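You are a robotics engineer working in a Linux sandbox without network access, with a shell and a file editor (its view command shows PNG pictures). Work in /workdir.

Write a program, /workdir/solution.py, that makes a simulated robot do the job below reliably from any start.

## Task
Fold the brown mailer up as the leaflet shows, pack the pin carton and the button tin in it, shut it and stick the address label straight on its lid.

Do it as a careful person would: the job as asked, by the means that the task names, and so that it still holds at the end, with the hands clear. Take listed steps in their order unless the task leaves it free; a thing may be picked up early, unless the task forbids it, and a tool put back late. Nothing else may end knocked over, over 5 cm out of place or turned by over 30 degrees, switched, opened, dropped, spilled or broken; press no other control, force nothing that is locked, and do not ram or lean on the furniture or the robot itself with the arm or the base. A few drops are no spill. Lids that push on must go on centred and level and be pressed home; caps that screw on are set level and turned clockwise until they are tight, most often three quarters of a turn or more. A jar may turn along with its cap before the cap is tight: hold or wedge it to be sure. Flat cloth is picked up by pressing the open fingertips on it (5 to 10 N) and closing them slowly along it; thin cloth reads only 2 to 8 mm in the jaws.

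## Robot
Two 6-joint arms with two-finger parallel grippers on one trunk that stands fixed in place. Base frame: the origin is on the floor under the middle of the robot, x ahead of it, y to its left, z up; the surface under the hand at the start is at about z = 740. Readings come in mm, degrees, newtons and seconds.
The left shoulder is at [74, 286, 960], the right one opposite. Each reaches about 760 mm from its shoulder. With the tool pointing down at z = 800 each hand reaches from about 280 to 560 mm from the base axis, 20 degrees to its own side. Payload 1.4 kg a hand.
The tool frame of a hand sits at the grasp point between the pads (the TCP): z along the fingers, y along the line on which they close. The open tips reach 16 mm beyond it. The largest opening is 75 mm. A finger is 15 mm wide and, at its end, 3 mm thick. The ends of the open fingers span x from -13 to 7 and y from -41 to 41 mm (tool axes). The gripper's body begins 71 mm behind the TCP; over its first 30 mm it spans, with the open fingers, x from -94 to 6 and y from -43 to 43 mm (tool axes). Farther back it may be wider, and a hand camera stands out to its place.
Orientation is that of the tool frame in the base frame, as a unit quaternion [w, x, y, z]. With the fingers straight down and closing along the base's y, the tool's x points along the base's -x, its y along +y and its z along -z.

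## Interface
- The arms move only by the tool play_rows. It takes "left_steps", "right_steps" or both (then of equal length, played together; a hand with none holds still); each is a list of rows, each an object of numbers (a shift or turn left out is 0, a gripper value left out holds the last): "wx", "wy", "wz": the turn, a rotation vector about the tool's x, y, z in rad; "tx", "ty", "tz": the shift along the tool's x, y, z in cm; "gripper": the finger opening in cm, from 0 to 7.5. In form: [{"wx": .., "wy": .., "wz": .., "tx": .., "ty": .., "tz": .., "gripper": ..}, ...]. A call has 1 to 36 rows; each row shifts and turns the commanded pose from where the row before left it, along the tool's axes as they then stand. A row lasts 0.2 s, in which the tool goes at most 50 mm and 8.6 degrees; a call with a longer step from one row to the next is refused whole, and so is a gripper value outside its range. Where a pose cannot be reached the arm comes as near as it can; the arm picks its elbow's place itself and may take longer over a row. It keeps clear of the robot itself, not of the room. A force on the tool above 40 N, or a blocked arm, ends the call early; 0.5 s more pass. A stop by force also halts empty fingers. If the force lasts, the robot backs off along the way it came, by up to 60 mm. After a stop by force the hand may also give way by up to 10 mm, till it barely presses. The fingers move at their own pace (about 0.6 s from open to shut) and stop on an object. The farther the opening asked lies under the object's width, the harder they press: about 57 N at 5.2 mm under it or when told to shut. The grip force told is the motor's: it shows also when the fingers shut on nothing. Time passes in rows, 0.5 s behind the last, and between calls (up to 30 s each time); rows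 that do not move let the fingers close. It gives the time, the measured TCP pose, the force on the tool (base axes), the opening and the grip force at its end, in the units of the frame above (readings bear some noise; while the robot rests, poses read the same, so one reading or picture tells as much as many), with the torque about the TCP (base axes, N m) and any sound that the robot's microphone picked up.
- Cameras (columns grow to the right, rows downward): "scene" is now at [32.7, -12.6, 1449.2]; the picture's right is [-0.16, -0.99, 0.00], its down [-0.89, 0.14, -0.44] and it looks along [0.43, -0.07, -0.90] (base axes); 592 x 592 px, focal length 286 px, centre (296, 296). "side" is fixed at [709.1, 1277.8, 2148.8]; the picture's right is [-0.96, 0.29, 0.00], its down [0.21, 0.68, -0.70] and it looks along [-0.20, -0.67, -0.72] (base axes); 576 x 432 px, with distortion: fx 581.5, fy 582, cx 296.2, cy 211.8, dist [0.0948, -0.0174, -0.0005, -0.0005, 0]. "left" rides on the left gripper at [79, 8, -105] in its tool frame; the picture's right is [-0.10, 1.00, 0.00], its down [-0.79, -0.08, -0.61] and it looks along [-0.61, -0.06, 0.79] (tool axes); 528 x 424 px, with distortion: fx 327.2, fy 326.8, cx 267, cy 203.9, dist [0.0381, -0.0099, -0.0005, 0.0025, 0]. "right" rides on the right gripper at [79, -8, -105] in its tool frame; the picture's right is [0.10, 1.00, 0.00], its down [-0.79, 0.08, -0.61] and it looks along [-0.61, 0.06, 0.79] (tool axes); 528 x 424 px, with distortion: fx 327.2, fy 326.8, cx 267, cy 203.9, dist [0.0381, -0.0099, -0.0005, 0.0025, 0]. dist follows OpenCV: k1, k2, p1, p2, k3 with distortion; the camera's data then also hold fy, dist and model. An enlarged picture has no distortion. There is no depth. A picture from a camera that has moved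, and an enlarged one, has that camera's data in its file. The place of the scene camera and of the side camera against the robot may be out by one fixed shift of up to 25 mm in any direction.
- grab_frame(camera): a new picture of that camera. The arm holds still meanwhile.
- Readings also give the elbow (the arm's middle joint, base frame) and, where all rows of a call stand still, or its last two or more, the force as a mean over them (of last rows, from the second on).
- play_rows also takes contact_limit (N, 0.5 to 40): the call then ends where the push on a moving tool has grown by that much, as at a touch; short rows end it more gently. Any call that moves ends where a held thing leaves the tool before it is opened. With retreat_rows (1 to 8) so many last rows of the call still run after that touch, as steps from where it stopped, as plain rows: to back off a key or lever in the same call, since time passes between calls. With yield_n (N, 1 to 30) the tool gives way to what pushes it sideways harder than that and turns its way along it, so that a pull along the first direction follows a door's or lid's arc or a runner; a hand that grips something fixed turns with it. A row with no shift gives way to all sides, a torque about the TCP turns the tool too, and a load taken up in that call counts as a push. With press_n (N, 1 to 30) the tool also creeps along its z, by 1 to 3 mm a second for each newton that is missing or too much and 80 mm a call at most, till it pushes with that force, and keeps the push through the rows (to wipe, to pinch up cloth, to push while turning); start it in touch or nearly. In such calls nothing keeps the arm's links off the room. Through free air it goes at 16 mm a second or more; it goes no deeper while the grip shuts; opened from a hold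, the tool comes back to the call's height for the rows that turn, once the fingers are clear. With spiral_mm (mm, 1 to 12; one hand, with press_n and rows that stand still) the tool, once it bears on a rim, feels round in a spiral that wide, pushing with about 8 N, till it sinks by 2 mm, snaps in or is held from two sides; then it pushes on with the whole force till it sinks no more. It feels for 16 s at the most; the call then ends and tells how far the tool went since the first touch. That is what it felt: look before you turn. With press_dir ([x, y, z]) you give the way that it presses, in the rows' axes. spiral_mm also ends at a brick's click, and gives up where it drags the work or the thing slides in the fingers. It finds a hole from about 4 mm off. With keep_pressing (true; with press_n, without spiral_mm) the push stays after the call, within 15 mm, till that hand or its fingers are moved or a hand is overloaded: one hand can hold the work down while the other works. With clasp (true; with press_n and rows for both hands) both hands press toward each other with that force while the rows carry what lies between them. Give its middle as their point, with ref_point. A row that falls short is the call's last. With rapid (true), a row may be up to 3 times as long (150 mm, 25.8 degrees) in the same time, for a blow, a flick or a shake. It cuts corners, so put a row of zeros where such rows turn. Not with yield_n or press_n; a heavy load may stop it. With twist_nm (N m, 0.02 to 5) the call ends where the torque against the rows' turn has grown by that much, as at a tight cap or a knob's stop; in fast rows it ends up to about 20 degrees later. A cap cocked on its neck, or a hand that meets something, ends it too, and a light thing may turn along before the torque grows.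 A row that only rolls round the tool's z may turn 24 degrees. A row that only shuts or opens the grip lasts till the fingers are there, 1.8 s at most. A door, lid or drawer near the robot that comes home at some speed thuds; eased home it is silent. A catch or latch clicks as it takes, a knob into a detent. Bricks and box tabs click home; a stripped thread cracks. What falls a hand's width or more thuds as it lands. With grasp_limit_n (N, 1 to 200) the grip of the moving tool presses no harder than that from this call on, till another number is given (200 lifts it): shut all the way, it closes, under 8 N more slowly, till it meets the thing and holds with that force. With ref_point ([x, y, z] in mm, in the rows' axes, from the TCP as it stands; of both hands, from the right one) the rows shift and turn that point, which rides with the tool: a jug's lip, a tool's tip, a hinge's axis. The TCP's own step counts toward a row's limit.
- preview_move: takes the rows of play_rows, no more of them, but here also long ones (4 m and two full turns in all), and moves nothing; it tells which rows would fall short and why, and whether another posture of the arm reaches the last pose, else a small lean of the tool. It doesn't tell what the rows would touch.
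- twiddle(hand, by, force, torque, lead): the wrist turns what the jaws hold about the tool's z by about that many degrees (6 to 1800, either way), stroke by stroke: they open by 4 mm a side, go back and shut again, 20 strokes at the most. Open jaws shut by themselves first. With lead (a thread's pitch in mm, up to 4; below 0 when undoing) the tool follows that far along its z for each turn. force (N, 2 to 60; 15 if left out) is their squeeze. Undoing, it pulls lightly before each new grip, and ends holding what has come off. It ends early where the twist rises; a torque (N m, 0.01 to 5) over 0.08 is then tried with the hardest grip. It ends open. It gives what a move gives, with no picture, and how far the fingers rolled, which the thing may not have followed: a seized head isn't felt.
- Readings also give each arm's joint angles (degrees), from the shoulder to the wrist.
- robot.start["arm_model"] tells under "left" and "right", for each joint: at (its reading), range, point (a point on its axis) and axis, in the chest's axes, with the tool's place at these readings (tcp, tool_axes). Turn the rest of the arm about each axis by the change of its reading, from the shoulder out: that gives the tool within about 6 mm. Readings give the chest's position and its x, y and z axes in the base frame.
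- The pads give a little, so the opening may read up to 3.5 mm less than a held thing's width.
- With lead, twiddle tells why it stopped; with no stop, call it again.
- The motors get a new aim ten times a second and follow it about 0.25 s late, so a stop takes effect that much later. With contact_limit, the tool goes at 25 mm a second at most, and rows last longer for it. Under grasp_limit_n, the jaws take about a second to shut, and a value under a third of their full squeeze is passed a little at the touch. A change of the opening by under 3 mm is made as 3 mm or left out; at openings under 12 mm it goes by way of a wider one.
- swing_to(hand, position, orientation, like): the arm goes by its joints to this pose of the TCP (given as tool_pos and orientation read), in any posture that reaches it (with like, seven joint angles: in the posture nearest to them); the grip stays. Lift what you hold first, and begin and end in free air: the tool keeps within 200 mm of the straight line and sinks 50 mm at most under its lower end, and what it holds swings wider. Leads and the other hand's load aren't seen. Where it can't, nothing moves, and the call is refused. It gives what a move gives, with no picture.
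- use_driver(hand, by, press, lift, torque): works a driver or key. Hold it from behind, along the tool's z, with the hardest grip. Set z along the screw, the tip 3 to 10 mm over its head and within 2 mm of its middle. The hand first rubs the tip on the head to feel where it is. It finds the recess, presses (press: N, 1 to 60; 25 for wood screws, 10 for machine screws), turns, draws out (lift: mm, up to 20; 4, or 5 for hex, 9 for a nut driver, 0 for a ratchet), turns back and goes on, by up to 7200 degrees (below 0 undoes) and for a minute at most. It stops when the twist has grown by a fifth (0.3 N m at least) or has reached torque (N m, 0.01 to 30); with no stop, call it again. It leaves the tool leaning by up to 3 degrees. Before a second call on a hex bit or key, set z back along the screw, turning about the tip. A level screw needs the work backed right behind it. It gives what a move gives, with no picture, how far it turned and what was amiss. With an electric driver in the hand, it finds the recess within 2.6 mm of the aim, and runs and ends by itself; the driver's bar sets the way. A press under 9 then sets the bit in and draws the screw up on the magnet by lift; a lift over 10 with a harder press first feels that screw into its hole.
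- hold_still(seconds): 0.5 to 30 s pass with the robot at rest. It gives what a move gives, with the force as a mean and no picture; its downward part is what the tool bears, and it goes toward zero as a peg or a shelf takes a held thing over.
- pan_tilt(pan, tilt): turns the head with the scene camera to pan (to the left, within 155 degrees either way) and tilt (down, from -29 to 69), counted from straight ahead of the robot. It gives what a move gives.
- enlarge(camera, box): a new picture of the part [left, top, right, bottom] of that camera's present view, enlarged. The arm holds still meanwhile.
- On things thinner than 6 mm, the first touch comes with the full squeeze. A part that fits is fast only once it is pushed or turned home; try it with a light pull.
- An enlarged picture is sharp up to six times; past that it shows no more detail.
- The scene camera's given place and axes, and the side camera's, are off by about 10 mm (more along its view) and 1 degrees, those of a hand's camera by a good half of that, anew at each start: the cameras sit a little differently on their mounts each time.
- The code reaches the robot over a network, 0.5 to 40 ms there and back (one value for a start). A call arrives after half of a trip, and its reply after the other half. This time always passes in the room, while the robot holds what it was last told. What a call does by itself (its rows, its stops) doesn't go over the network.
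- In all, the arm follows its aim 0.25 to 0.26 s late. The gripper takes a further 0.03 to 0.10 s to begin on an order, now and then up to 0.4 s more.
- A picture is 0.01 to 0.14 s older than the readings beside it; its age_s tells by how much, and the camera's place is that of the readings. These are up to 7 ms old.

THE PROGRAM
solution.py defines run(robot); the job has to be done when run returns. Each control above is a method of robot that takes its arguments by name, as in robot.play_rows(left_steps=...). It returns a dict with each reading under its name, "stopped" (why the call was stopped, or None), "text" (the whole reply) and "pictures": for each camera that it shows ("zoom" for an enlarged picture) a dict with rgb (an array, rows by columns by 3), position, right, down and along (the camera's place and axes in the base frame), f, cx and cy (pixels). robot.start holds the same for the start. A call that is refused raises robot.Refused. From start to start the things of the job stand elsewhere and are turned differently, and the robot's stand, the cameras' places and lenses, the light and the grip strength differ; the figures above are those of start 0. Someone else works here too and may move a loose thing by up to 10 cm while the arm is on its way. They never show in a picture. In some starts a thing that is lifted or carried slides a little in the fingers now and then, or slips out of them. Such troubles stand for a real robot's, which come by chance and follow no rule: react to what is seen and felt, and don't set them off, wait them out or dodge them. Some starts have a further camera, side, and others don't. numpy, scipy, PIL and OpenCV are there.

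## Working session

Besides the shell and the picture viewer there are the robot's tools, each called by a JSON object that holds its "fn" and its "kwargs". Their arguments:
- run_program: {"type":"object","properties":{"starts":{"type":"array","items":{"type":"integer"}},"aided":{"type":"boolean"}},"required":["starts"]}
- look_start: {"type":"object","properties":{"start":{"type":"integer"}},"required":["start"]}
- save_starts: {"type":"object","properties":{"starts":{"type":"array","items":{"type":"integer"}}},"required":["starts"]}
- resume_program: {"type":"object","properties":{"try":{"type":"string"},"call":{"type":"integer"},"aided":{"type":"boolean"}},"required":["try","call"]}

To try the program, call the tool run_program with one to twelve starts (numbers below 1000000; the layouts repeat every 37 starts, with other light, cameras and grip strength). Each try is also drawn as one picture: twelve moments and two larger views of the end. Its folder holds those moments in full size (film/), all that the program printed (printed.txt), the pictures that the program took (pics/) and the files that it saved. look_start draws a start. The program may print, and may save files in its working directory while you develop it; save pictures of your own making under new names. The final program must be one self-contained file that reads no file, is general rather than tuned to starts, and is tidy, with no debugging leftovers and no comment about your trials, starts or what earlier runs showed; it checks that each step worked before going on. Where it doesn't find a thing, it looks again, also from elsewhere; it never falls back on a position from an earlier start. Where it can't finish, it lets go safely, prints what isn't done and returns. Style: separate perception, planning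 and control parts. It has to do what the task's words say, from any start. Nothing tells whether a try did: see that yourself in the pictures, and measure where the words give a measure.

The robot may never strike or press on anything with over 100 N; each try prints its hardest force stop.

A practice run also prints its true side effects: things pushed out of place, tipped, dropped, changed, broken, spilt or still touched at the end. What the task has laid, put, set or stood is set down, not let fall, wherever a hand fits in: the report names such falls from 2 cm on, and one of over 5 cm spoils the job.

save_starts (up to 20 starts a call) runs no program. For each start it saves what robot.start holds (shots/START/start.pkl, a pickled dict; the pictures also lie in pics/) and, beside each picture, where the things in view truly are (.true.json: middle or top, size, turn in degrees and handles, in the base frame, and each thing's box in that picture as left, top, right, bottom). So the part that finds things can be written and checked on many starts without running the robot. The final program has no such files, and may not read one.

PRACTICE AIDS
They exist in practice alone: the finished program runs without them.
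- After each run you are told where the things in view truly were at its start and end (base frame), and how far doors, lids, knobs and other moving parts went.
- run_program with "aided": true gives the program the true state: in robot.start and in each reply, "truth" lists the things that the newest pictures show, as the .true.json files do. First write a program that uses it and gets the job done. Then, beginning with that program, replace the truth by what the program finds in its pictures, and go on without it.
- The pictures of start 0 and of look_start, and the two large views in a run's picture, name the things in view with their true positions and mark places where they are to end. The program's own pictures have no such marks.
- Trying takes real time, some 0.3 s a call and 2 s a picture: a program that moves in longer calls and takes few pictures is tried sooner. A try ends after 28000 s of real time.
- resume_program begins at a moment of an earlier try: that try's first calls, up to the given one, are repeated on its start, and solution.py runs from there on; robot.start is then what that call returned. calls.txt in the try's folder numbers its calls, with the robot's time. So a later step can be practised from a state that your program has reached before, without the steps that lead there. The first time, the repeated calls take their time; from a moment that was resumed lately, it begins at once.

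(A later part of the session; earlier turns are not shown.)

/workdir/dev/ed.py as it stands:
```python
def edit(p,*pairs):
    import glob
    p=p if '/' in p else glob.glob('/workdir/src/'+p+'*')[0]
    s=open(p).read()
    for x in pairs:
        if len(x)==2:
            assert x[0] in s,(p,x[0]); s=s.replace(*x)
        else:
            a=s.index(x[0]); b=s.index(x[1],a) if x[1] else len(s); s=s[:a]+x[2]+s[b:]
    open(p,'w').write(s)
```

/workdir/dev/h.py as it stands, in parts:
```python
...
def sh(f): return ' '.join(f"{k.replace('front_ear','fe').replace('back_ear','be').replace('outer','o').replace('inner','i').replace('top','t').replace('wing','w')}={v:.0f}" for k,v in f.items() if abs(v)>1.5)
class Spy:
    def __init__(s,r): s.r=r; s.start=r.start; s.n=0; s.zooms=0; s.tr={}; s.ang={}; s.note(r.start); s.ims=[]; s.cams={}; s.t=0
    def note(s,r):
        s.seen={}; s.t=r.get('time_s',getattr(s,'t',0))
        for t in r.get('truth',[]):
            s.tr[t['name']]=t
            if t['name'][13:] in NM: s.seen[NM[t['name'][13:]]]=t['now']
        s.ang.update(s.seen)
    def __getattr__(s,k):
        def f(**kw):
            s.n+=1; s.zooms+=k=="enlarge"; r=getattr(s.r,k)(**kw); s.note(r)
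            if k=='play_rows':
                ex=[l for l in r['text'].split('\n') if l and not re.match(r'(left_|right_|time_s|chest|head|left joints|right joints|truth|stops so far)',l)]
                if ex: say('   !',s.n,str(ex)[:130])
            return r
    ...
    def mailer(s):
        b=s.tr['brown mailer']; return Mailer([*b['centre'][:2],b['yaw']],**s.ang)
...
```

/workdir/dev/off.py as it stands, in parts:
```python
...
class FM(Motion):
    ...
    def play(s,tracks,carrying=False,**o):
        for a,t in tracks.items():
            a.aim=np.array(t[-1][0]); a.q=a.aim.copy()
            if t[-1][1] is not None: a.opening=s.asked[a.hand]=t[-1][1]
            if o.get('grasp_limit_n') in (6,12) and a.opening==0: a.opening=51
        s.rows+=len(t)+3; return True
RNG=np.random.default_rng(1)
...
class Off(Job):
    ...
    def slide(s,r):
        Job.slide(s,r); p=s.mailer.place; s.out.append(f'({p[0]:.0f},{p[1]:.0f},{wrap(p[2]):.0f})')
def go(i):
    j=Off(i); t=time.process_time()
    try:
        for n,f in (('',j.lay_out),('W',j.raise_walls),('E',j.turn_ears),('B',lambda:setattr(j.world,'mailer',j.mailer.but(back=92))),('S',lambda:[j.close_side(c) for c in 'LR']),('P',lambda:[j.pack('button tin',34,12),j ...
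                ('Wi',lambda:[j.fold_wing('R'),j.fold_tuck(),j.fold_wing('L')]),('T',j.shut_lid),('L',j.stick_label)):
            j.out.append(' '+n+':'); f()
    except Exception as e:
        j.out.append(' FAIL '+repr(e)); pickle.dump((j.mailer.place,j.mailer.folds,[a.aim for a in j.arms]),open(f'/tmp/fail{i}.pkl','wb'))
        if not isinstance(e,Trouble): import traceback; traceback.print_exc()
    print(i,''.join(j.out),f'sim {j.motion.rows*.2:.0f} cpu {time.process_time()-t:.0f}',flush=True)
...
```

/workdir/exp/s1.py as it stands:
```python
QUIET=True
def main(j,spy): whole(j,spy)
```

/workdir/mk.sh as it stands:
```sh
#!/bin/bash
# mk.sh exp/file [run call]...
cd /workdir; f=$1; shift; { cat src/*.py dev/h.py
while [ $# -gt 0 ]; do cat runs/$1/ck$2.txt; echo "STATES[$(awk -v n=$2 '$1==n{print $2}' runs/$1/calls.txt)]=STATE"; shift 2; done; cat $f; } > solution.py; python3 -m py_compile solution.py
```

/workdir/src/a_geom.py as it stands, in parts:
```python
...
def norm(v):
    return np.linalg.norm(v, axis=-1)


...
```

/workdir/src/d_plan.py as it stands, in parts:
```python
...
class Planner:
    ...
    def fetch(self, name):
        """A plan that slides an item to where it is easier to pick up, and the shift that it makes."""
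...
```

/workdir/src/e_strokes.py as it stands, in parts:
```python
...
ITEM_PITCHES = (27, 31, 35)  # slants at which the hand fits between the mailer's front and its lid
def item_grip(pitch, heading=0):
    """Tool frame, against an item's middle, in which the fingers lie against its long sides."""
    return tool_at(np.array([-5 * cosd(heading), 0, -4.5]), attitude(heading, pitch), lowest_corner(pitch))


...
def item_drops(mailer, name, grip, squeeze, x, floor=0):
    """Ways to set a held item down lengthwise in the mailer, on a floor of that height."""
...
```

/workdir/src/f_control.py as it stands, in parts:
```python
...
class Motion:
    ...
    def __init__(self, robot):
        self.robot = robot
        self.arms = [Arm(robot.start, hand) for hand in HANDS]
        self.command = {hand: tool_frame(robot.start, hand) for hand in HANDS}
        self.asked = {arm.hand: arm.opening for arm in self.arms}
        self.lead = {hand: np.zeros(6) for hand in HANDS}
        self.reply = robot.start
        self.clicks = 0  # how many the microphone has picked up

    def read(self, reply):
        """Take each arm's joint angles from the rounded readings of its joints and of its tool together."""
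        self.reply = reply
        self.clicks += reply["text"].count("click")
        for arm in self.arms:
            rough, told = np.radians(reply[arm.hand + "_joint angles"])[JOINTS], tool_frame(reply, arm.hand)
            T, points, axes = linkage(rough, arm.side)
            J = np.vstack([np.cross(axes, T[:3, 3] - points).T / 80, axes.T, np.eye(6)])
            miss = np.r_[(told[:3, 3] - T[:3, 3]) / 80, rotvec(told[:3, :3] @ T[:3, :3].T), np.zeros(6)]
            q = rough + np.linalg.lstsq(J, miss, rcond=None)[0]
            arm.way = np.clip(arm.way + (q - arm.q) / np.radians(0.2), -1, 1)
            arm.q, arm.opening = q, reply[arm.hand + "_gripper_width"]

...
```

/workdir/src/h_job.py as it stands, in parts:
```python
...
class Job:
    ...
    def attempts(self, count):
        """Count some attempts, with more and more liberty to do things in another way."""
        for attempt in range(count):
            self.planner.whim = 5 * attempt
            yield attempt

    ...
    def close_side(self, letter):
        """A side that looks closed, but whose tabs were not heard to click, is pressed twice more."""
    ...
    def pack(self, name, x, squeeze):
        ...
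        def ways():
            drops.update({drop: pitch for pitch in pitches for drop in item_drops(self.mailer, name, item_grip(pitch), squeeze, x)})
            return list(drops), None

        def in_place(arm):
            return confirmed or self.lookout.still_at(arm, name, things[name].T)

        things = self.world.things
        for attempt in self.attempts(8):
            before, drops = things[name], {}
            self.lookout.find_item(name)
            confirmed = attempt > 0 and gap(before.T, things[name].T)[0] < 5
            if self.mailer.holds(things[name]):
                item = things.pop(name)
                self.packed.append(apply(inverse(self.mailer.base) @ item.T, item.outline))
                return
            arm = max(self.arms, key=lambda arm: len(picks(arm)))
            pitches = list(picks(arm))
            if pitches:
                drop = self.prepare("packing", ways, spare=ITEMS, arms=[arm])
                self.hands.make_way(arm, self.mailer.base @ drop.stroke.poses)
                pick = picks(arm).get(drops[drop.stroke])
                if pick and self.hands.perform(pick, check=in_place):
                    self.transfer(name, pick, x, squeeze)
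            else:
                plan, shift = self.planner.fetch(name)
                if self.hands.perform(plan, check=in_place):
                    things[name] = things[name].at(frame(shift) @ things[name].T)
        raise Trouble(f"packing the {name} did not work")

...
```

```bash
cd /workdir && python3 - <<'E'
exec(open('/workdir/dev/ed.py').read())
edit('f',("""reply["text"].count("click")""","""bool(re.search("heard:.*click", reply["text"]))"""),("# how many the microphone has picked up","# calls in which the microphone has picked up a click"))
edit('h',("""            else:
                plan, shift = self.planner.fetch(name)
""","""            elif attempt % 2 == 0 and norm((self.mailer.place - self.planner.HANDY)[:2]) > 130:  # it may be in the hand's way
                route = self.planner.route(item_drops(self.mailer, name, item_grip(ITEM_PITCHES[1]), squeeze, x), away=80)
                if route is not None:
                    self.slide(route)
            else:
                plan, shift = self.planner.fetch(name)
"""),("for attempt in self.attempts(8):\n            before, drops","for attempt in self.attempts(10):\n            before, drops"))
edit('dev/off.py',("lambda:[j.close_side(c) for c in 'LR']","j.close_sides"),("        s.rows+=len(t)+3; return True","        s.rows+=len(t)+3; s.clicks+=RNG.random()<.012 or 0; return True"))
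s=open('dev/h.py').read()
s=s.replace("            s.n+=1; s.zooms","            if time.time()-T0>CAP: raise TimeoutError('cap')\n            s.n+=1; s.zooms").replace("class Spy:","T0=time.time(); CAP=3500\nclass Spy:")
open('dev/h.py','w').write(s)
E
grep -h "^real" runs/122_*/printed.txt | tr '\n' ' '; python3 dev/off.py 13 24 | cut -c1-400
```

```text
real 128 cpu 19 real 2718 cpu 137 real 3101 cpu 168 real 959 cpu 83 real 405 cpu 53 real 889 cpu 148 real 2599 cpu 129 real 3221 cpu 169 real 2378 cpu 115 real 2570 cpu 145 real 2728 cpu 220 real 2350 cpu 134 24  :(390,-40,-110) W:rrrrl(351,-81,-80)ll(350,-40,-80)l E:rrlll(411,-40,-90)l B: S:lllllrr P:ll Wi:rrrrl T:r L:rr sim 1542 cpu 57
13  :(330,80,-100) W:(370,120,-110)rrrrl(310,125,-98)l(350,100,-40)ll(450,100,40)l E:l(310,160,-80)rrl(330,180,-80)rrlll(349,80,-99)l B: S:llllll(390,240,-40)rl(410,160,-100)r P:l(430,61,-90)ll Wi:rrrrl(430,40,-80)l T:l L:rl sim 1890 cpu 101
```

```bash
cd /workdir && sed -i 's/CAP=3500/CAP=3900/' dev/h.py && cp -r src old/src_c17 && ./mk.sh exp/s1.py
```

```text
(no output)
```

{"fn": "run_program", "kwargs": {"starts": [2,13,16,17,24,25,26,27,30,31,33,34], "aided": true}}

```text
start 2: the program ran to its end; ended at 2628 s after 1022 calls; force stops 0; side effects: none; picture: runs/129_start2/film.png
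truly, at the start (base frame, mm): brown mailer middle [505.0, 186.0, 741.0], turned 172.0 degrees; pin carton middle [539.0, 428.0, 748.0], turned -164.0 degrees; brown mailer inside top [505.0, 182.0, 743.0], turned 172.0 degrees; button tin middle [403.0, 462.0, 748.0], turned 144.0 degrees; address label middle [383.0, -162.0, 815.0], turned -94.0 degrees; brown mailer right lid wing middle [379.0, 38.0, 741.0], turned to 0.0 degrees (shut 90.0, open 0.0); brown mailer right inner wall middle [321.0, 213.0, 741.0], turned to -0.0 degrees (shut 90.0, open 0.0); brown mailer right wall top middle [352.0, 209.0, 741.0], turned to -0.0 degrees (shut 90.0, open 0.0); brown mailer right front ear middle [405.0, 284.0, 741.0], turned to -0.0 degrees (shut 90.0, open 0.0); brown mailer right back ear middle [381.0, 122.0, 741.0], turned to 0.0 degrees (shut 90.0, open 0.0); brown mailer right outer wall middle [384.0, 204.0, 741.0], turned to -0.0 degrees (shut 90.0, open 0.0); brown mailer lid middle [481.0, 23.0, 741.0], turned to -0.0 degrees (shut 90.0, open 0.0); brown mailer tuck flap middle [470.0, -53.0, 741.0], turned to -0.0 degrees (shut 90.0, open 0.0); label feeder middle [423.0, -165.0, 777.0], turned -94.0 degrees; brown mailer back wall middle [493.0, 104.0, 741.0], turned to -0.0 degrees (shut 90.0, open 0.0); brown mailer front wall middle [518.0, 268.0, 741.0], turned to 0.0 degrees (shut 90.0, open 0.0)
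truly, at the end (base frame, mm): brown mailer middle [394.0, 16.0, 741.0], turned -79.0 degrees; pin carton middle [386.0, 49.0, 751.0], turned -169.0 degrees; brown mailer inside top [398.0, 16.0, 743.0], turned -79.0 degrees; button tin middle [399.0, -17.0, 751.0], turned -169.0 degrees; address label middle [383.0, -162.0, 815.0], turned -94.0 degrees; label feeder middle [423.0, -165.0, 777.0], turned -94.0 degrees; brown mailer left wall top middle [377.0, 104.0, 800.0], turned to 83.6 degrees (shut 90.0, open 0.0); brown mailer left lid wing middle [377.0, 91.0, 813.0], turned to 102.2 degrees (shut 90.0, open 0.0); brown mailer left outer wall middle [376.0, 107.0, 771.0], turned to 89.6 degrees (shut 90.0, open 0.0); brown mailer left front ear middle [347.0, 98.0, 769.0], turned to 89.5 degrees (shut 90.0, open 0.0); brown mailer left inner wall middle [377.0, 100.0, 772.0], turned to 95.7 degrees (shut 90.0, open 0.0); brown mailer left back ear middle [406.0, 110.0, 769.0], turned to 89.5 degrees (shut 90.0, open 0.0)
truly, parts that move: brown mailer right lid wing turns from 90 (shut) to 0 (open) degrees: 0 at the start, 0 to 172 on the way, 101.8 at the end; brown mailer right inner wall turns from 90 (shut) to 0 (open) degrees: -0 at the start, -0 to 105.8 on the way, 88 at the end; brown mailer right wall top turns from 90 (shut) to 0 (open) degrees: -0 at the start, -0 to 99.2 on the way, 91.3 at the end; brown mailer right front ear turns from 90 (shut) to 0 (open) degrees: -0 at the start, -10.3 to 140.1 on the way, 89.5 at the end; brown mailer right back ear turns from 90 (shut) to 0 (open) degrees: 0 at the start, -55.6 to 145.9 on the way, 89.5 at the end; brown mailer right outer wall turns from 90 (shut) to 0 (open) degrees: -0 at the start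, -0 to 90.4 on the way, 89.5 at the end; brown mailer lid turns from 90 (shut) to 0 (open) degrees: -0 at the start, -3.3 to 87 on the way, 53.8 at the end; brown mailer tuck flap turns from 90 (shut) to 0 (open) degrees: -0 at the start, -0 to 106 on the way, 49.7 at the end
TROUBLE 898 shutting the lid did not work
TROUBLE 1020 shutting the lid did not work
Stopped: shutting the lid did not work. Not done: shutting the lid, sticking the label on, seeing that the lid stays shut.
END front=91 back=91 lid=54 tuck=50 oR=90 tR=91 iR=88 beR=90 feR=90 wR=102 oL=90 tL=84 iL=96 beL=90 feL=90 wL=102  label [173. -45.  74.] -15 carton [-34.  -2.  10.] -90 on tin [33. -1. 10.] -90
real 3457 cpu 205

start 13: the program ran to its end; ended at 3073 s after 1155 calls; force stops 0; side effects: none; picture: runs/129_start13/film.png
truly, at the start (base frame, mm): brown mailer middle [267.0, 110.0, 741.0], turned -70.0 degrees; pin carton middle [402.0, 407.0, 748.0], turned -98.0 degrees; brown mailer inside top [271.0, 111.0, 743.0], turned -70.0 degrees; button tin middle [505.0, 366.0, 748.0], turned -120.0 degrees; address label middle [431.0, -155.0, 815.0], turned -101.0 degrees; brown mailer right outer wall middle [310.0, -5.0, 741.0], turned to -0.0 degrees (shut 90.0, open 0.0); brown mailer right front ear middle [230.0, -25.0, 741.0], turned to -0.0 degrees (shut 90.0, open 0.0); brown mailer right wall top middle [321.0, -36.0, 741.0], turned to 0.0 degrees (shut 90.0, open 0.0); brown mailer right inner wall middle [332.0, -66.0, 741.0], turned to 0.0 degrees (shut 90.0, open 0.0); brown mailer front wall middle [190.0, 81.0, 741.0], turned to 0.0 degrees (shut 90.0, open 0.0); brown mailer right back ear middle [383.0, 31.0, 741.0], turned to 0.0 degrees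 (shut 90.0, open 0.0); brown mailer left back ear middle [305.0, 244.0, 741.0], turned to 0.0 degrees (shut 90.0, open 0.0); brown mailer left inner wall middle [203.0, 285.0, 741.0], turned to 0.0 degrees (shut 90.0, open 0.0); brown mailer left lid wing middle [386.0, 263.0, 741.0], turned to 0.0 degrees (shut 90.0, open 0.0); brown mailer left wall top middle [214.0, 255.0, 741.0], turned to 0.0 degrees (shut 90.0, open 0.0); brown mailer back wall middle [345.0, 138.0, 741.0], turned to -0.0 degrees (shut 90.0, open 0.0)
truly, at the end (base frame, mm): brown mailer middle [460.0, 39.0, 741.0], turned -87.0 degrees; pin carton middle [455.0, 71.0, 751.0], turned -176.0 degrees; brown mailer inside top [464.0, 39.0, 743.0], turned -87.0 degrees; button tin middle [458.0, 4.0, 751.0], turned -177.0 degrees; address label middle [431.0, -155.0, 815.0], turned -101.0 degrees; label feeder middle [471.0, -162.0, 777.0], turned -101.0 degrees; brown mailer left wall top middle [455.0, 129.0, 800.0], turned to 81.2 degrees (shut 90.0, open 0.0); brown mailer left lid wing middle [454.0, 117.0, 814.0], turned to 101.9 degrees (shut 90.0, open 0.0); brown mailer left outer wall middle [455.0, 133.0, 771.0], turned to 89.6 degrees (shut 90.0, open 0.0); brown mailer left inner wall middle [455.0, 126.0, 772.0], turned to 98.1 degrees (shut 90.0, open 0.0); brown mailer left back ear middle [485.0, 131.0, 769.0], turned to 89.5 degrees (shut 90.0, open 0.0)
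truly, parts that move: brown mailer right outer wall turns from 90 (shut) to 0 (open) degrees: -0 at the start, -2.3 to 90.4 on the way, 89.5 at the end; brown mailer right front ear turns from 90 (shut) to 0 (open) degrees: -0 at the start, -0.5 to 141.4 on the way, 89.5 at the end; brown mailer right wall top turns from 90 (shut) to 0 (open) degrees: 0 at the start, -0.1 to 99.2 on the way, 85.8 at the end; brown mailer right inner wall turns from 90 (shut) to 0 (open) degrees: 0 at the start, 0 to 106 on the way, 93.5 at the end; brown mailer front wall turns from 90 (shut) to 0 (open) degrees: 0 at the start, 0 to 134.7 on the way, 90.6 at the end; brown mailer right back ear turns from 90 (shut) to 0 (open) degrees: 0 at the start, -48.3 to 141.4 on the way, 89.5 at the end; brown mailer left back ear turns from 90 (shut) to 0 (open) degrees: 0 at the start, -48.3 to 143.3 on the way, 89.5 at the end; brown mailer left inner wall turns from 90 (shut) to 0 (open) degrees: 0 at the start, 0 to 110.1 on the way, 98.1 at the end
TROUBLE 643 there is no room on the table for closing a side
TROUBLE 1028 shutting the lid did not work
TROUBLE 1153 shutting the lid did not work
Stopped: shutting the lid did not work. Not done: shutting the lid, sticking the label on, seeing that the lid stays shut.
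END front=91 back=91 lid=54 tuck=51 oR=90 tR=86 iR=94 beR=90 feR=90 wR=102 oL=90 tL=81 iL=98 beL=90 feL=90 wL=102  label [192. -39.  74.] -14 carton [-32.  -3.  10.] -89 on tin [35. -4. 10.] -90
real 3847 cpu 367

start 16: the program ran to its end; ended at 3117 s after 1218 calls; force stops 1, the hardest at 42 N; side effects: pc box flap is still touched; pc box left roll is still touched; picture: runs/129_start16/film.png
truly, at the start (base frame, mm): brown mailer middle [389.0, 70.0, 741.0], turned 115.0 degrees; pin carton middle [324.0, 528.0, 748.0], turned -52.0 degrees; brown mailer inside top [385.0, 69.0, 743.0], turned 115.0 degrees; button tin middle [280.0, 412.0, 748.0], turned 4.0 degrees; address label middle [281.0, -242.0, 815.0], turned -76.0 degrees; label feeder middle [320.0, -233.0, 777.0], turned -76.0 degrees; brown mailer right inner wall middle [309.0, 239.0, 741.0], turned to 0.0 degrees (shut 90.0, open 0.0); brown mailer right wall top middle [322.0, 210.0, 741.0], turned to 0.0 degrees (shut 90.0, open 0.0); brown mailer right outer wall middle [336.0, 181.0, 741.0], turned to -0.0 degrees (shut 90.0, open 0.0); brown mailer right back ear middle [266.0, 138.0, 741.0], turned to 0.0 degrees (shut 90.0, open 0.0); brown mailer right front ear middle [414.0, 208.0, 741.0], turned to -0.0 degrees (shut 90.0, open 0.0); brown mailer right lid wing middle [195.0, 93.0, 741.0], turned to 0.0 degrees (shut 90.0, open 0.0); brown mailer back wall middle [313.0, 35.0, 741.0], turned to -0.0 degrees (shut 90.0, open 0.0); brown mailer front wall middle [463.0, 106.0, 741.0], turned to 0.0 degrees (shut 90.0, open 0.0); brown mailer left lid wing middle [283.0, -94.0, 741.0], turned to 0.0 degrees (shut 90.0, open 0.0); brown mailer lid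 middle [240.0, 0.0, 741.0], turned to -0.0 degrees (shut 90.0, open 0.0)
truly, at the end (base frame, mm): brown mailer middle [473.0, -26.0, 741.0], turned -91.0 degrees; pin carton middle [469.0, 6.0, 751.0], turned 179.0 degrees; brown mailer inside top [477.0, -26.0, 743.0], turned -91.0 degrees; button tin middle [464.0, -61.0, 751.0], turned -2.0 degrees; address label middle [281.0, -242.0, 815.0], turned -76.0 degrees; brown mailer left wall top middle [474.0, 64.0, 800.0], turned to 82.6 degrees (shut 90.0, open 0.0); brown mailer tuck flap middle [422.0, -25.0, 819.0], turned to 90.5 degrees (shut 90.0, open 0.0); brown mailer left lid wing middle [472.0, 52.0, 803.0], turned to 101.8 degrees (shut 90.0, open 0.0); brown mailer lid middle [480.0, -26.0, 821.0], turned to 66.2 degrees (shut 90.0, open 0.0); brown mailer left inner wall middle [474.0, 60.0, 772.0], turned to 96.6 degrees (shut 90.0, open 0.0); brown mailer left outer wall middle [474.0, 67.0, 771.0], turned to 90.3 degrees (shut 90.0, open 0.0); brown mailer left front ear middle [444.0, 64.0, 769.0], turned to 89.8 degrees (shut 90.0, open 0.0); brown mailer left back ear middle [505.0, 64.0, 769.0], turned to 89.8 degrees (shut 90.0, open 0.0); brown mailer front wall middle [420.0, -25.0, 770.0], turned to 90.6 degrees (shut 90.0, open 0.0); brown mailer right lid wing middle [470.0, -103.0, 803.0], turned to 102.8 degrees (shut 90.0, open 0.0); brown mailer right wall top middle [472.0, -116.0, 800.0], turned to 87.7 degrees (shut 90.0, open 0.0)
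truly, parts that move: brown mailer right inner wall turns from 90 (shut) to 0 (open) degrees: 0 at the start, 0 to 106.3 on the way, 91.6 at the end; brown mailer right wall top turns from 90 (shut) to 0 (open) degrees: 0 at the start, 0 to 98 on the way, 87.7 at the end; brown mailer right outer wall turns from 90 (shut) to 0 (open) degrees: -0 at the start, -0.3 to 90.4 on the way, 89.5 at the end; brown mailer right back ear turns from 90 (shut) to 0 (open) degrees: 0 at the start, -66 to 142.1 on the way, 89.5 at the end; brown mailer right front ear turns from 90 (shut) to 0 (open) degrees: -0 at the start, -0.5 to 142.5 on the way, 89.5 at the end; brown mailer right lid wing turns from 90 (shut) to 0 (open) degrees: 0 at the start, -0.7 to 172 on the way, 102.8 at the end; brown mailer back wall turns from 90 (shut) to 0 (open) degrees: -0 at the start, -0 to 158.9 on the way, 90.7 at the end; brown mailer front wall turns from 90 (shut) to 0 (open) degrees: 0 at the start, -0.2 to 134.5 on the way, 90.6 at the end
TROUBLE 1108 shutting the lid did not work
options)
           ~~~~~~~~~^^^^^^^^^^^^^^^^^^^^^^^^^^^^^^^^^^^^^^^^^^^^^^^^^^^^^^^^^^
  File "solution.py", line 2149, in play
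    self.read(self.robot.play_rows(**rows, **options))
              ~~~~~~~~~~~~~~~~~~~~^^^^^^^^^^^^^^^^^^^
  File "solution.py", line 2932, in f
    if time.time()-T0>CAP: raise TimeoutError('cap')
                           ^^^^^^^^^^^^^^^^^^^^^^^^^
TimeoutError: cap

real 3903 cpu 307

start 17: the program ran to its end; ended at 2739 s after 1106 calls; force stops 1, the hardest at 46 N; side effects: none; picture: runs/129_start17/film.png
truly, at the start (base frame, mm): brown mailer middle [510.0, 194.0, 741.0], turned 154.0 degrees; pin carton middle [598.0, 480.0, 748.0], turned -48.0 degrees; brown mailer inside top [509.0, 190.0, 743.0], turned 154.0 degrees; button tin middle [461.0, 571.0, 748.0], turned 167.0 degrees; address label middle [459.0, -226.0, 815.0], turned -124.0 degrees; brown mailer right inner wall middle [343.0, 277.0, 741.0], turned to 0.0 degrees (shut 90.0, open 0.0); brown mailer right lid wing middle [345.0, 92.0, 741.0], turned to 0.0 degrees (shut 90.0, open 0.0); brown mailer right wall top middle [372.0, 263.0, 741.0], turned to 0.0 degrees (shut 90.0, open 0.0); brown mailer tuck flap middle [402.0, -23.0, 741.0], turned to -0.0 degrees (shut 90.0, open 0.0); brown mailer right outer wall middle [401.0, 249.0, 741.0], turned to -0.0 degrees (shut 90.0, open 0.0); brown mailer right front ear middle [445.0, 318.0, 741.0], turned to -0.0 degrees (shut 90.0, open 0.0); brown mailer lid middle [437.0, 47.0, 741.0], turned to -0.0 degrees (shut 90.0, open 0.0); brown mailer right back ear middle [372.0, 172.0, 741.0], turned to 0.0 degrees (shut 90.0, open 0.0); brown mailer back wall middle [473.0, 120.0, 741.0], turned to -0.0 degrees (shut 90.0, open 0.0); brown mailer left lid wing middle [529.0, 0.0, 741.0], turned to 0.0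 degrees (shut 90.0, open 0.0); brown mailer front wall middle [547.0, 268.0, 741.0], turned to 0.0 degrees (shut 90.0, open 0.0)
truly, at the end (base frame, mm): brown mailer middle [444.0, 4.0, 741.0], turned -86.0 degrees; pin carton middle [439.0, 34.0, 751.0], turned 5.0 degrees; brown mailer inside top [448.0, 4.0, 743.0], turned -86.0 degrees; button tin middle [440.0, -34.0, 751.0], turned -178.0 degrees; address label middle [459.0, -226.0, 815.0], turned -124.0 degrees; label feeder middle [493.0, -248.0, 777.0], turned -124.0 degrees
truly, parts that move: brown mailer right inner wall turns from 90 (shut) to 0 (open) degrees: 0 at the start, 0 to 111.1 on the way, 96.8 at the end; brown mailer right lid wing turns from 90 (shut) to 0 (open) degrees: 0 at the start, -0.2 to 172 on the way, 101.9 at the end; brown mailer right wall top turns from 90 (shut) to 0 (open) degrees: 0 at the start, 0 to 98.8 on the way, 82.4 at the end; brown mailer tuck flap turns from 90 (shut) to 0 (open) degrees: -0 at the start, -36.4 to 112.5 on the way, 52.9 at the end; brown mailer right outer wall turns from 90 (shut) to 0 (open) degrees: -0 at the start, -0.2 to 90.4 on the way, 89.6 at the end; brown mailer right front ear turns from 90 (shut) to 0 (open) degrees: -0 at the start, -8.3 to 145.3 on the way, 89.5 at the end; brown mailer lid turns from 90 (shut) to 0 (open) degrees: -0 at the start, -5.1 to 86.8 on the way, 53.5 at the end; brown mailer right back ear turns from 90 (shut) to 0 (open) degrees: 0 at the start, -67.2 to 145.1 on the way, 89.5 at the end
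TROUBLE 980 shutting the lid did not work
TROUBLE 1104 shutting the lid did not work
Stopped: shutting the lid did not work. Not done: shutting the lid, sticking the label on, seeing that the lid stays shut.
END front=91 back=91 lid=54 tuck=53 oR=90 tR=82 iR=97 beR=90 feR=90 wR=102 oL=90 tL=83 iL=96 beL=90 feL=90 wL=102  label [230.  -1.  74.] -38 carton [-30.  -3.  10.] 91 on tin [38. -7. 10.] -92
real 3533 cpu 211

start 24: the program ran to its end; ended at 2737 s after 1105 calls; force stops 1, the hardest at 40 N; side effects: none; picture: runs/129_start24/film.png
truly, at the start (base frame, mm): brown mailer middle [448.0, 11.0, 741.0], turned 145.0 degrees; pin carton middle [471.0, 251.0, 748.0], turned 12.0 degrees; brown mailer inside top [446.0, 7.0, 743.0], turned 145.0 degrees; button tin middle [342.0, 237.0, 748.0], turned -178.0 degrees; address label middle [369.0, -484.0, 815.0], turned -51.0 degrees; brown mailer tuck flap middle [310.0, -189.0, 741.0], turned to -0.0 degrees (shut 90.0, open 0.0); brown mailer right front ear middle [401.0, 142.0, 741.0], turned to -0.0 degrees (shut 90.0, open 0.0); brown mailer lid middle [355.0, -125.0, 741.0], turned to -0.0 degrees (shut 90.0, open 0.0); brown mailer right wall top middle [321.0, 99.0, 741.0], turned to 0.0 degrees (shut 90.0, open 0.0); brown mailer right inner wall middle [295.0, 117.0, 741.0], turned to 0.0 degrees (shut 90.0, open 0.0); brown mailer right outer wall middle [347.0, 80.0, 741.0], turned to -0.0 degrees (shut 90.0, open 0.0); brown mailer left lid wing middle [439.0, -184.0, 741.0], turned to 0.0 degrees (shut 90.0, open 0.0); brown mailer back wall middle [401.0, -58.0, 741.0], turned to -0.0 degrees (shut 90.0, open 0.0); brown mailer right lid wing middle [269.0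, -66.0, 741.0], turned to 0.0 degrees (shut 90.0, open 0.0); brown mailer left back ear middle [495.0, -121.0, 741.0], turned to 0.0 degrees (shut 90.0, open 0.0); brown mailer right back ear middle [308.0, 8.0, 741.0], turned to 0.0 degrees (shut 90.0, open 0.0)
truly, at the end (base frame, mm): brown mailer middle [439.0, -44.0, 741.0], turned -89.0 degrees; pin carton middle [439.0, -14.0, 751.0], turned 1.0 degrees; brown mailer inside top [443.0, -44.0, 743.0], turned -89.0 degrees; button tin middle [433.0, -81.0, 751.0], turned -180.0 degrees; address label middle [369.0, -484.0, 815.0], turned -51.0 degrees; label feeder middle [401.0, -459.0, 777.0], turned -51.0 degrees; brown mailer right wall top middle [440.0, -134.0, 800.0], turned to 88.6 degrees (shut 90.0, open 0.0); brown mailer right lid wing middle [438.0, -122.0, 813.0], turned to 101.8 degrees (shut 90.0, open 0.0); brown mailer right front ear middle [410.0, -134.0, 769.0], turned to 89.5 degrees (shut 90.0, open 0.0); brown mailer right outer wall middle [440.0, -137.0, 771.0], turned to 89.5 degrees (shut 90.0, open 0.0); brown mailer right inner wall middle [440.0, -130.0, 771.0], turned to 90.7 degrees (shut 90.0, open 0.0); brown mailer tuck flap middle [382.0, -45.0, 852.0], turned to 54.7 degrees (shut 90.0, open 0.0); brown mailer right back ear middle [470.0, -133.0, 769.0], turned to 89.5 degrees (shut 90.0, open 0.0)
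truly, parts that move: brown mailer tuck flap turns from 90 (shut) to 0 (open) degrees: -0 at the start, -38.7 to 116 on the way, 54.7 at the end; brown mailer right front ear turns from 90 (shut) to 0 (open) degrees: -0 at the start, -9.5 to 141.8 on the way, 89.5 at the end; brown mailer lid turns from 90 (shut) to 0 (open) degrees: -0 at the start, -3 to 86.8 on the way, 53.7 at the end; brown mailer right wall top turns from 90 (shut) to 0 (open) degrees: 0 at the start, 0 to 99.1 on the way, 88.6 at the end; brown mailer right inner wall turns from 90 (shut) to 0 (open) degrees: 0 at the start, 0 to 111.8 on the way, 90.7 at the end; brown mailer right outer wall turns from 90 (shut) to 0 (open) degrees: -0 at the start, -1 to 90.5 on the way, 89.5 at the end; brown mailer left lid wing turns from 90 (shut) to 0 (open) degrees: 0 at the start, -0.9 to 172 on the way, 101.8 at the end; brown mailer back wall turns from 90 (shut) to 0 (open) degrees: -0 at the start, -0 to 153.7 on the way, 90.8 at the end
TROUBLE 972 shutting the lid did not work
TROUBLE 1103 shutting the lid did not work
Stopped: shutting the lid did not work. Not done: shutting the lid, sticking the label on, seeing that the lid stays shut.
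END front=91 back=91 lid=54 tuck=55 oR=90 tR=89 iR=91 beR=90 feR=90 wR=102 oL=90 tL=91 iL=88 beL=90 feL=90 wL=102  label [439. -78.  74.] 38 carton [-30.   1.  10.] 90 on tin [37. -7. 10.] -91
real 3549 cpu 180

start 25: the program ran to its end; ended at 2762 s after 1106 calls; force stops 1, the hardest at 40 N; side effects: none; picture: runs/129_start25/film.png
truly, at the start (base frame, mm): brown mailer middle [447.0, 40.0, 741.0], turned -75.0 degrees; pin carton middle [549.0, 375.0, 748.0], turned 178.0 degrees; brown mailer inside top [451.0, 41.0, 743.0], turned -75.0 degrees; button tin middle [357.0, 321.0, 748.0], turned -5.0 degrees; address label middle [493.0, -231.0, 815.0], turned -122.0 degrees; brown mailer front wall middle [367.0, 19.0, 741.0], turned to 0.0 degrees (shut 90.0, open 0.0); brown mailer right front ear middle [397.0, -90.0, 741.0], turned to -0.0 degrees (shut 90.0, open 0.0); brown mailer left inner wall middle [399.0, 221.0, 741.0], turned to 0.0 degrees (shut 90.0, open 0.0); brown mailer left wall top middle [407.0, 190.0, 741.0], turned to 0.0 degrees (shut 90.0, open 0.0); brown mailer left front ear middle [339.0, 129.0, 741.0], turned to -0.0 degrees (shut 90.0, open 0.0); brown mailer left outer wall middle [416.0, 159.0, 741.0], turned to -0.0 degrees (shut 90.0, open 0.0); brown mailer right outer wall middle [478.0, -78.0, 741.0], turned to -0.0 degrees (shut 90.0, open 0.0); brown mailer left back ear middle [497.0, 171.0, 741.0], turned to 0.0 degrees (shut 90.0, open 0.0); brown mailer right wall top middle [486.0, -110.0, 741.0], turned to 0.0 degrees (shut 90.0, open 0.0); brown mailer right inner wall middle [494.0, -140.0, 741.0], turned to 0.0 degrees (shut 90.0, open 0.0); brown mailer back wall middle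 [527.0, 61.0, 741.0], turned to -0.0 degrees (shut 90.0, open 0.0)
truly, at the end (base frame, mm): brown mailer middle [464.0, -8.0, 741.0], turned -90.0 degrees; pin carton middle [464.0, 24.0, 751.0], turned -180.0 degrees; brown mailer inside top [468.0, -8.0, 743.0], turned -90.0 degrees; button tin middle [459.0, -45.0, 751.0], turned 0.0 degrees; address label middle [493.0, -231.0, 815.0], turned -122.0 degrees; label feeder middle [527.0, -252.0, 777.0], turned -122.0 degrees; brown mailer right wall top middle [463.0, -98.0, 800.0], turned to 82.2 degrees (shut 90.0, open 0.0); brown mailer right front ear middle [434.0, -98.0, 769.0], turned to 89.5 degrees (shut 90.0, open 0.0); brown mailer right lid wing middle [462.0, -85.0, 814.0], turned to 102.9 degrees (shut 90.0, open 0.0)
truly, parts that move: brown mailer front wall turns from 90 (shut) to 0 (open) degrees: 0 at the start, 0 to 134 on the way, 90.6 at the end; brown mailer right front ear turns from 90 (shut) to 0 (open) degrees: -0 at the start, -0.1 to 142.1 on the way, 89.5 at the end; brown mailer left inner wall turns from 90 (shut) to 0 (open) degrees: 0 at the start, 0 to 109.6 on the way, 97 at the end; brown mailer left wall top turns from 90 (shut) to 0 (open) degrees: 0 at the start, 0 to 88.8 on the way, 82.2 at the end; brown mailer left front ear turns from 90 (shut) to 0 (open) degrees: -0 at the start, -0.1 to 140.3 on the way, 89.5 at the end; brown mailer left outer wall turns from 90 (shut) to 0 (open) degrees: -0 at the start, -0 to 90.5 on the way, 89.6 at the end; brown mailer right outer wall turns from 90 (shut) to 0 (open) degrees: -0 at the start, -0.2 to 90.4 on the way, 89.6 at the end; brown mailer left back ear turns from 90 (shut) to 0 (open) degrees: 0 at the start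, -47.1 to 149.6 on the way, 89.5 at the end
TROUBLE 982 shutting the lid did not work
TROUBLE 1104 shutting the lid did not work
Stopped: shutting the lid did not work. Not done: shutting the lid, sticking the label on, seeing that the lid stays shut.
END front=91 back=91 lid=54 tuck=54 oR=90 tR=82 iR=97 beR=90 feR=90 wR=103 oL=90 tL=82 iL=97 beL=90 feL=90 wL=102  label [223.  29.  74.] -32 carton [-32.   0.  10.] -90 on tin [37. -5. 10.] 90
real 3579 cpu 240

start 26: the program ran to its end; ended at 2898 s after 1123 calls; force stops 0; side effects: none; picture: runs/129_start26/film.png
truly, at the start (base frame, mm): brown mailer middle [433.0, 254.0, 741.0], turned -171.0 degrees; pin carton middle [488.0, 554.0, 748.0], turned 134.0 degrees; brown mailer inside top [434.0, 250.0, 743.0], turned -171.0 degrees; button tin middle [367.0, 455.0, 748.0], turned 50.0 degrees; address label middle [477.0, -157.0, 815.0], turned -64.0 degrees; brown mailer right front ear middle [309.0, 318.0, 741.0], turned to -0.0 degrees (shut 90.0, open 0.0); brown mailer right lid wing middle [356.0, 75.0, 741.0], turned to 0.0 degrees (shut 90.0, open 0.0); brown mailer right back ear middle [333.0, 156.0, 741.0], turned to 0.0 degrees (shut 90.0, open 0.0); brown mailer right wall top middle [280.0, 231.0, 741.0], turned to -0.0 degrees (shut 90.0, open 0.0); brown mailer right outer wall middle [312.0, 236.0, 741.0], turned to -0.0 degrees (shut 90.0, open 0.0); brown mailer front wall middle [421.0, 336.0, 741.0], turned to 0.0 degrees (shut 90.0, open 0.0); brown mailer right inner wall middle [249.0, 226.0, 741.0], turned to -0.0 degrees (shut 90.0, open 0.0); brown mailer tuck flap middle [470.0, 15.0, 741.0], turned to -0.0 degrees (shut 90.0, open 0.0); brown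 mailer lid middle [458.0, 92.0, 741.0], turned to -0.0 degrees (shut 90.0, open 0.0); brown mailer back wall middle [446.0, 172.0, 741.0], turned to -0.0 degrees (shut 90.0, open 0.0); label feeder middle [513.0, -139.0, 777.0], turned -64.0 degrees
truly, at the end (base frame, mm): brown mailer middle [414.0, 16.0, 741.0], turned -88.0 degrees; pin carton middle [415.0, 48.0, 751.0], turned -178.0 degrees; brown mailer inside top [418.0, 16.0, 743.0], turned -88.0 degrees; button tin middle [409.0, -19.0, 751.0], turned 2.0 degrees; address label middle [477.0, -157.0, 815.0], turned -64.0 degrees; brown mailer left wall top middle [411.0, 106.0, 800.0], turned to 87.8 degrees (shut 90.0, open 0.0); brown mailer left lid wing middle [409.0, 94.0, 813.0], turned to 101.9 degrees (shut 90.0, open 0.0); brown mailer left front ear middle [381.0, 105.0, 769.0], turned to 89.5 degrees (shut 90.0, open 0.0); brown mailer left outer wall middle [411.0, 110.0, 771.0], turned to 89.5 degrees (shut 90.0, open 0.0); brown mailer left inner wall middle [411.0, 102.0, 771.0], turned to 91.5 degrees (shut 90.0, open 0.0); brown mailer right wall top middle [417.0, -74.0, 800.0], turned to 86.8 degrees (shut 90.0, open 0.0); brown mailer left back ear middle [441.0, 107.0, 769.0], turned to 89.5 degrees (shut 90.0, open 0.0)
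truly, parts that move: brown mailer right front ear turns from 90 (shut) to 0 (open) degrees: -0 at the start, -8.8 to 144.8 on the way, 89.5 at the end; brown mailer right lid wing turns from 90 (shut) to 0 (open) degrees: 0 at the start, -0.9 to 172 on the way, 101.7 at the end; brown mailer right back ear turns from 90 (shut) to 0 (open) degrees: 0 at the start, -63.7 to 145.2 on the way, 89.5 at the end; brown mailer right wall top turns from 90 (shut) to 0 (open) degrees: -0 at the start, -0.1 to 99 on the way, 86.8 at the end; brown mailer right outer wall turns from 90 (shut) to 0 (open) degrees: -0 at the start, -0 to 90.4 on the way, 89.5 at the end; brown mailer front wall turns from 90 (shut) to 0 (open) degrees: 0 at the start, 0 to 140.7 on the way, 90.7 at the end; brown mailer right inner wall turns from 90 (shut) to 0 (open) degrees: -0 at the start, -0.1 to 109.7 on the way, 92.5 at the end; brown mailer tuck flap turns from 90 (shut) to 0 (open) degrees: -0 at the start, -0 to 116 on the way, 54.8 at the end
TROUBLE 683 the pin carton cannot be set down
TROUBLE 997 shutting the lid did not work
TROUBLE 1121 shutting the lid did not work
Stopped: shutting the lid did not work. Not done: shutting the lid, sticking the label on, seeing that the lid stays shut.
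END front=91 back=91 lid=54 tuck=55 oR=90 tR=87 iR=92 beR=90 feR=90 wR=102 oL=90 tL=88 iL=92 beL=90 feL=90 wL=102  label [175.  57.  74.] 24 carton [-32.   2.  10.] -90 on tin [35. -6. 10.] 90
real 3695 cpu 287

start 27: the program ran to its end; ended at 2767 s after 1100 calls; force stops 0; side effects: none; picture: runs/129_start27/film.png
truly, at the start (base frame, mm): brown mailer middle [463.0, -76.0, 741.0], turned 51.0 degrees; pin carton middle [492.0, 171.0, 748.0], turned 3.0 degrees; brown mailer inside top [460.0, -73.0, 743.0], turned 51.0 degrees; button tin middle [476.0, 302.0, 748.0], turned -150.0 degrees; address label middle [356.0, -355.0, 815.0], turned -71.0 degrees; brown mailer left wall top middle [367.0, -197.0, 741.0], turned to 0.0 degrees (shut 90.0, open 0.0); brown mailer left outer wall middle [387.0, -171.0, 741.0], turned to -0.0 degrees (shut 90.0, open 0.0); brown mailer left inner wall middle [347.0, -222.0, 741.0], turned to 0.0 degrees (shut 90.0, open 0.0); brown mailer left back ear middle [329.0, -113.0, 741.0], turned to 0.0 degrees (shut 90.0, open 0.0); brown mailer left front ear middle [456.0, -216.0, 741.0], turned to -0.0 degrees (shut 90.0, open 0.0); label feeder middle [394.0, -342.0, 777.0], turned -71.0 degrees; brown mailer left lid wing middle [270.0, -53.0, 741.0], turned to 0.0 degrees (shut 90.0, open 0.0); brown mailer back wall middle [398.0, -24.0, 741.0], turned to -0.0 degrees (shut 90.0, open 0.0); brown mailer tuck flap middle [274.0, 76.0, 741.0], turned to -0.0 degrees (shut 90.0, open 0.0); brown mailer front wall middle [528.0, -128.0, 741.0], turned to 0.0 degrees (shut 90.0, open 0.0); brown mailer lid middle [335.0, 27.0, 741.0], turned to -0.0 degrees (shut 90.0, open 0.0)
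truly, at the end (base frame, mm): brown mailer middle [449.0, -31.0, 741.0], turned -95.0 degrees; pin carton middle [449.0, 3.0, 751.0], turned -4.0 degrees; brown mailer inside top [453.0, -32.0, 743.0], turned -95.0 degrees; button tin middle [441.0, -63.0, 751.0], turned 175.0 degrees; address label middle [356.0, -355.0, 815.0], turned -71.0 degrees; label feeder middle [394.0, -342.0, 777.0], turned -71.0 degrees; brown mailer right wall top middle [442.0, -121.0, 800.0], turned to 86.9 degrees (shut 90.0, open 0.0); brown mailer right lid wing middle [440.0, -109.0, 813.0], turned to 101.9 degrees (shut 90.0, open 0.0); brown mailer right front ear middle [412.0, -119.0, 769.0], turned to 89.5 degrees (shut 90.0, open 0.0); brown mailer right outer wall middle [441.0, -125.0, 771.0], turned to 89.5 degrees (shut 90.0, open 0.0); brown mailer right inner wall middle [442.0, -117.0, 771.0], turned to 92.4 degrees (shut 90.0, open 0.0)
truly, parts that move: brown mailer left wall top turns from 90 (shut) to 0 (open) degrees: 0 at the start, 0 to 98.9 on the way, 82.1 at the end; brown mailer left outer wall turns from 90 (shut) to 0 (open) degrees: -0 at the start, -0.4 to 90.4 on the way, 89.6 at the end; brown mailer left inner wall turns from 90 (shut) to 0 (open) degrees: 0 at the start, 0 to 109 on the way, 97.1 at the end; brown mailer left back ear turns from 90 (shut) to 0 (open) degrees: 0 at the start, -52.4 to 144.9 on the way, 89.5 at the end; brown mailer left front ear turns from 90 (shut) to 0 (open) degrees: -0 at the start, -8.4 to 145.6 on the way, 89.5 at the end; brown mailer left lid wing turns from 90 (shut) to 0 (open) degrees: 0 at the start, -0.8 to 172 on the way, 101.7 at the end; brown mailer back wall turns from 90 (shut) to 0 (open)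 degrees: -0 at the start, -0 to 154.7 on the way, 90.9 at the end; brown mailer tuck flap turns from 90 (shut) to 0 (open) degrees: -0 at the start, -16.8 to 111.6 on the way, 52.4 at the end
TROUBLE 88 the left arm is in the way
TROUBLE 971 shutting the lid did not work
TROUBLE 1098 shutting the lid did not work
Stopped: shutting the lid did not work. Not done: shutting the lid, sticking the label on, seeing that the lid stays shut.
END front=91 back=91 lid=54 tuck=52 oR=90 tR=87 iR=92 beR=90 feR=90 wR=102 oL=90 tL=82 iL=97 beL=90 feL=90 wL=102  label [331. -64.  74.] 24 carton [-34.  -3.  10.] 91 on tin [33. -5. 10.] -90
real 3559 cpu 236

start 30: the program ran to its end; ended at 1832 s after 777 calls; force stops 0; side effects: none; picture: runs/129_start30/film.png
truly, at the start (base frame, mm): brown mailer middle [456.0, -49.0, 741.0], turned -101.0 degrees; pin carton middle [626.0, 291.0, 748.0], turned 69.0 degrees; brown mailer inside top [460.0, -50.0, 743.0], turned -101.0 degrees; button tin middle [517.0, 246.0, 748.0], turned 111.0 degrees; address label middle [559.0, -379.0, 815.0], turned -115.0 degrees; brown mailer right front ear middle [354.0, -145.0, 741.0], turned to -0.0 degrees (shut 90.0, open 0.0); brown mailer front wall middle [374.0, -34.0, 741.0], turned to 0.0 degrees (shut 90.0, open 0.0); brown mailer right outer wall middle [432.0, -170.0, 741.0], turned to -0.0 degrees (shut 90.0, open 0.0); brown mailer right wall top middle [426.0, -201.0, 741.0], turned to 0.0 degrees (shut 90.0, open 0.0); brown mailer right inner wall middle [420.0, -233.0, 741.0], turned to 0.0 degrees (shut 90.0, open 0.0); brown mailer left front ear middle [397.0, 78.0, 741.0], turned to -0.0 degrees (shut 90.0, open 0.0); brown mailer right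 back ear middle [514.0, -176.0, 741.0], turned to 0.0 degrees (shut 90.0, open 0.0); brown mailer back wall middle [537.0, -65.0, 741.0], turned to -0.0 degrees (shut 90.0, open 0.0); brown mailer left outer wall middle [479.0, 71.0, 741.0], turned to -0.0 degrees (shut 90.0, open 0.0); brown mailer left wall top middle [485.0, 103.0, 741.0], turned to 0.0 degrees (shut 90.0, open 0.0); brown mailer left back ear middle [557.0, 47.0, 741.0], turned to 0.0 degrees (shut 90.0, open 0.0)
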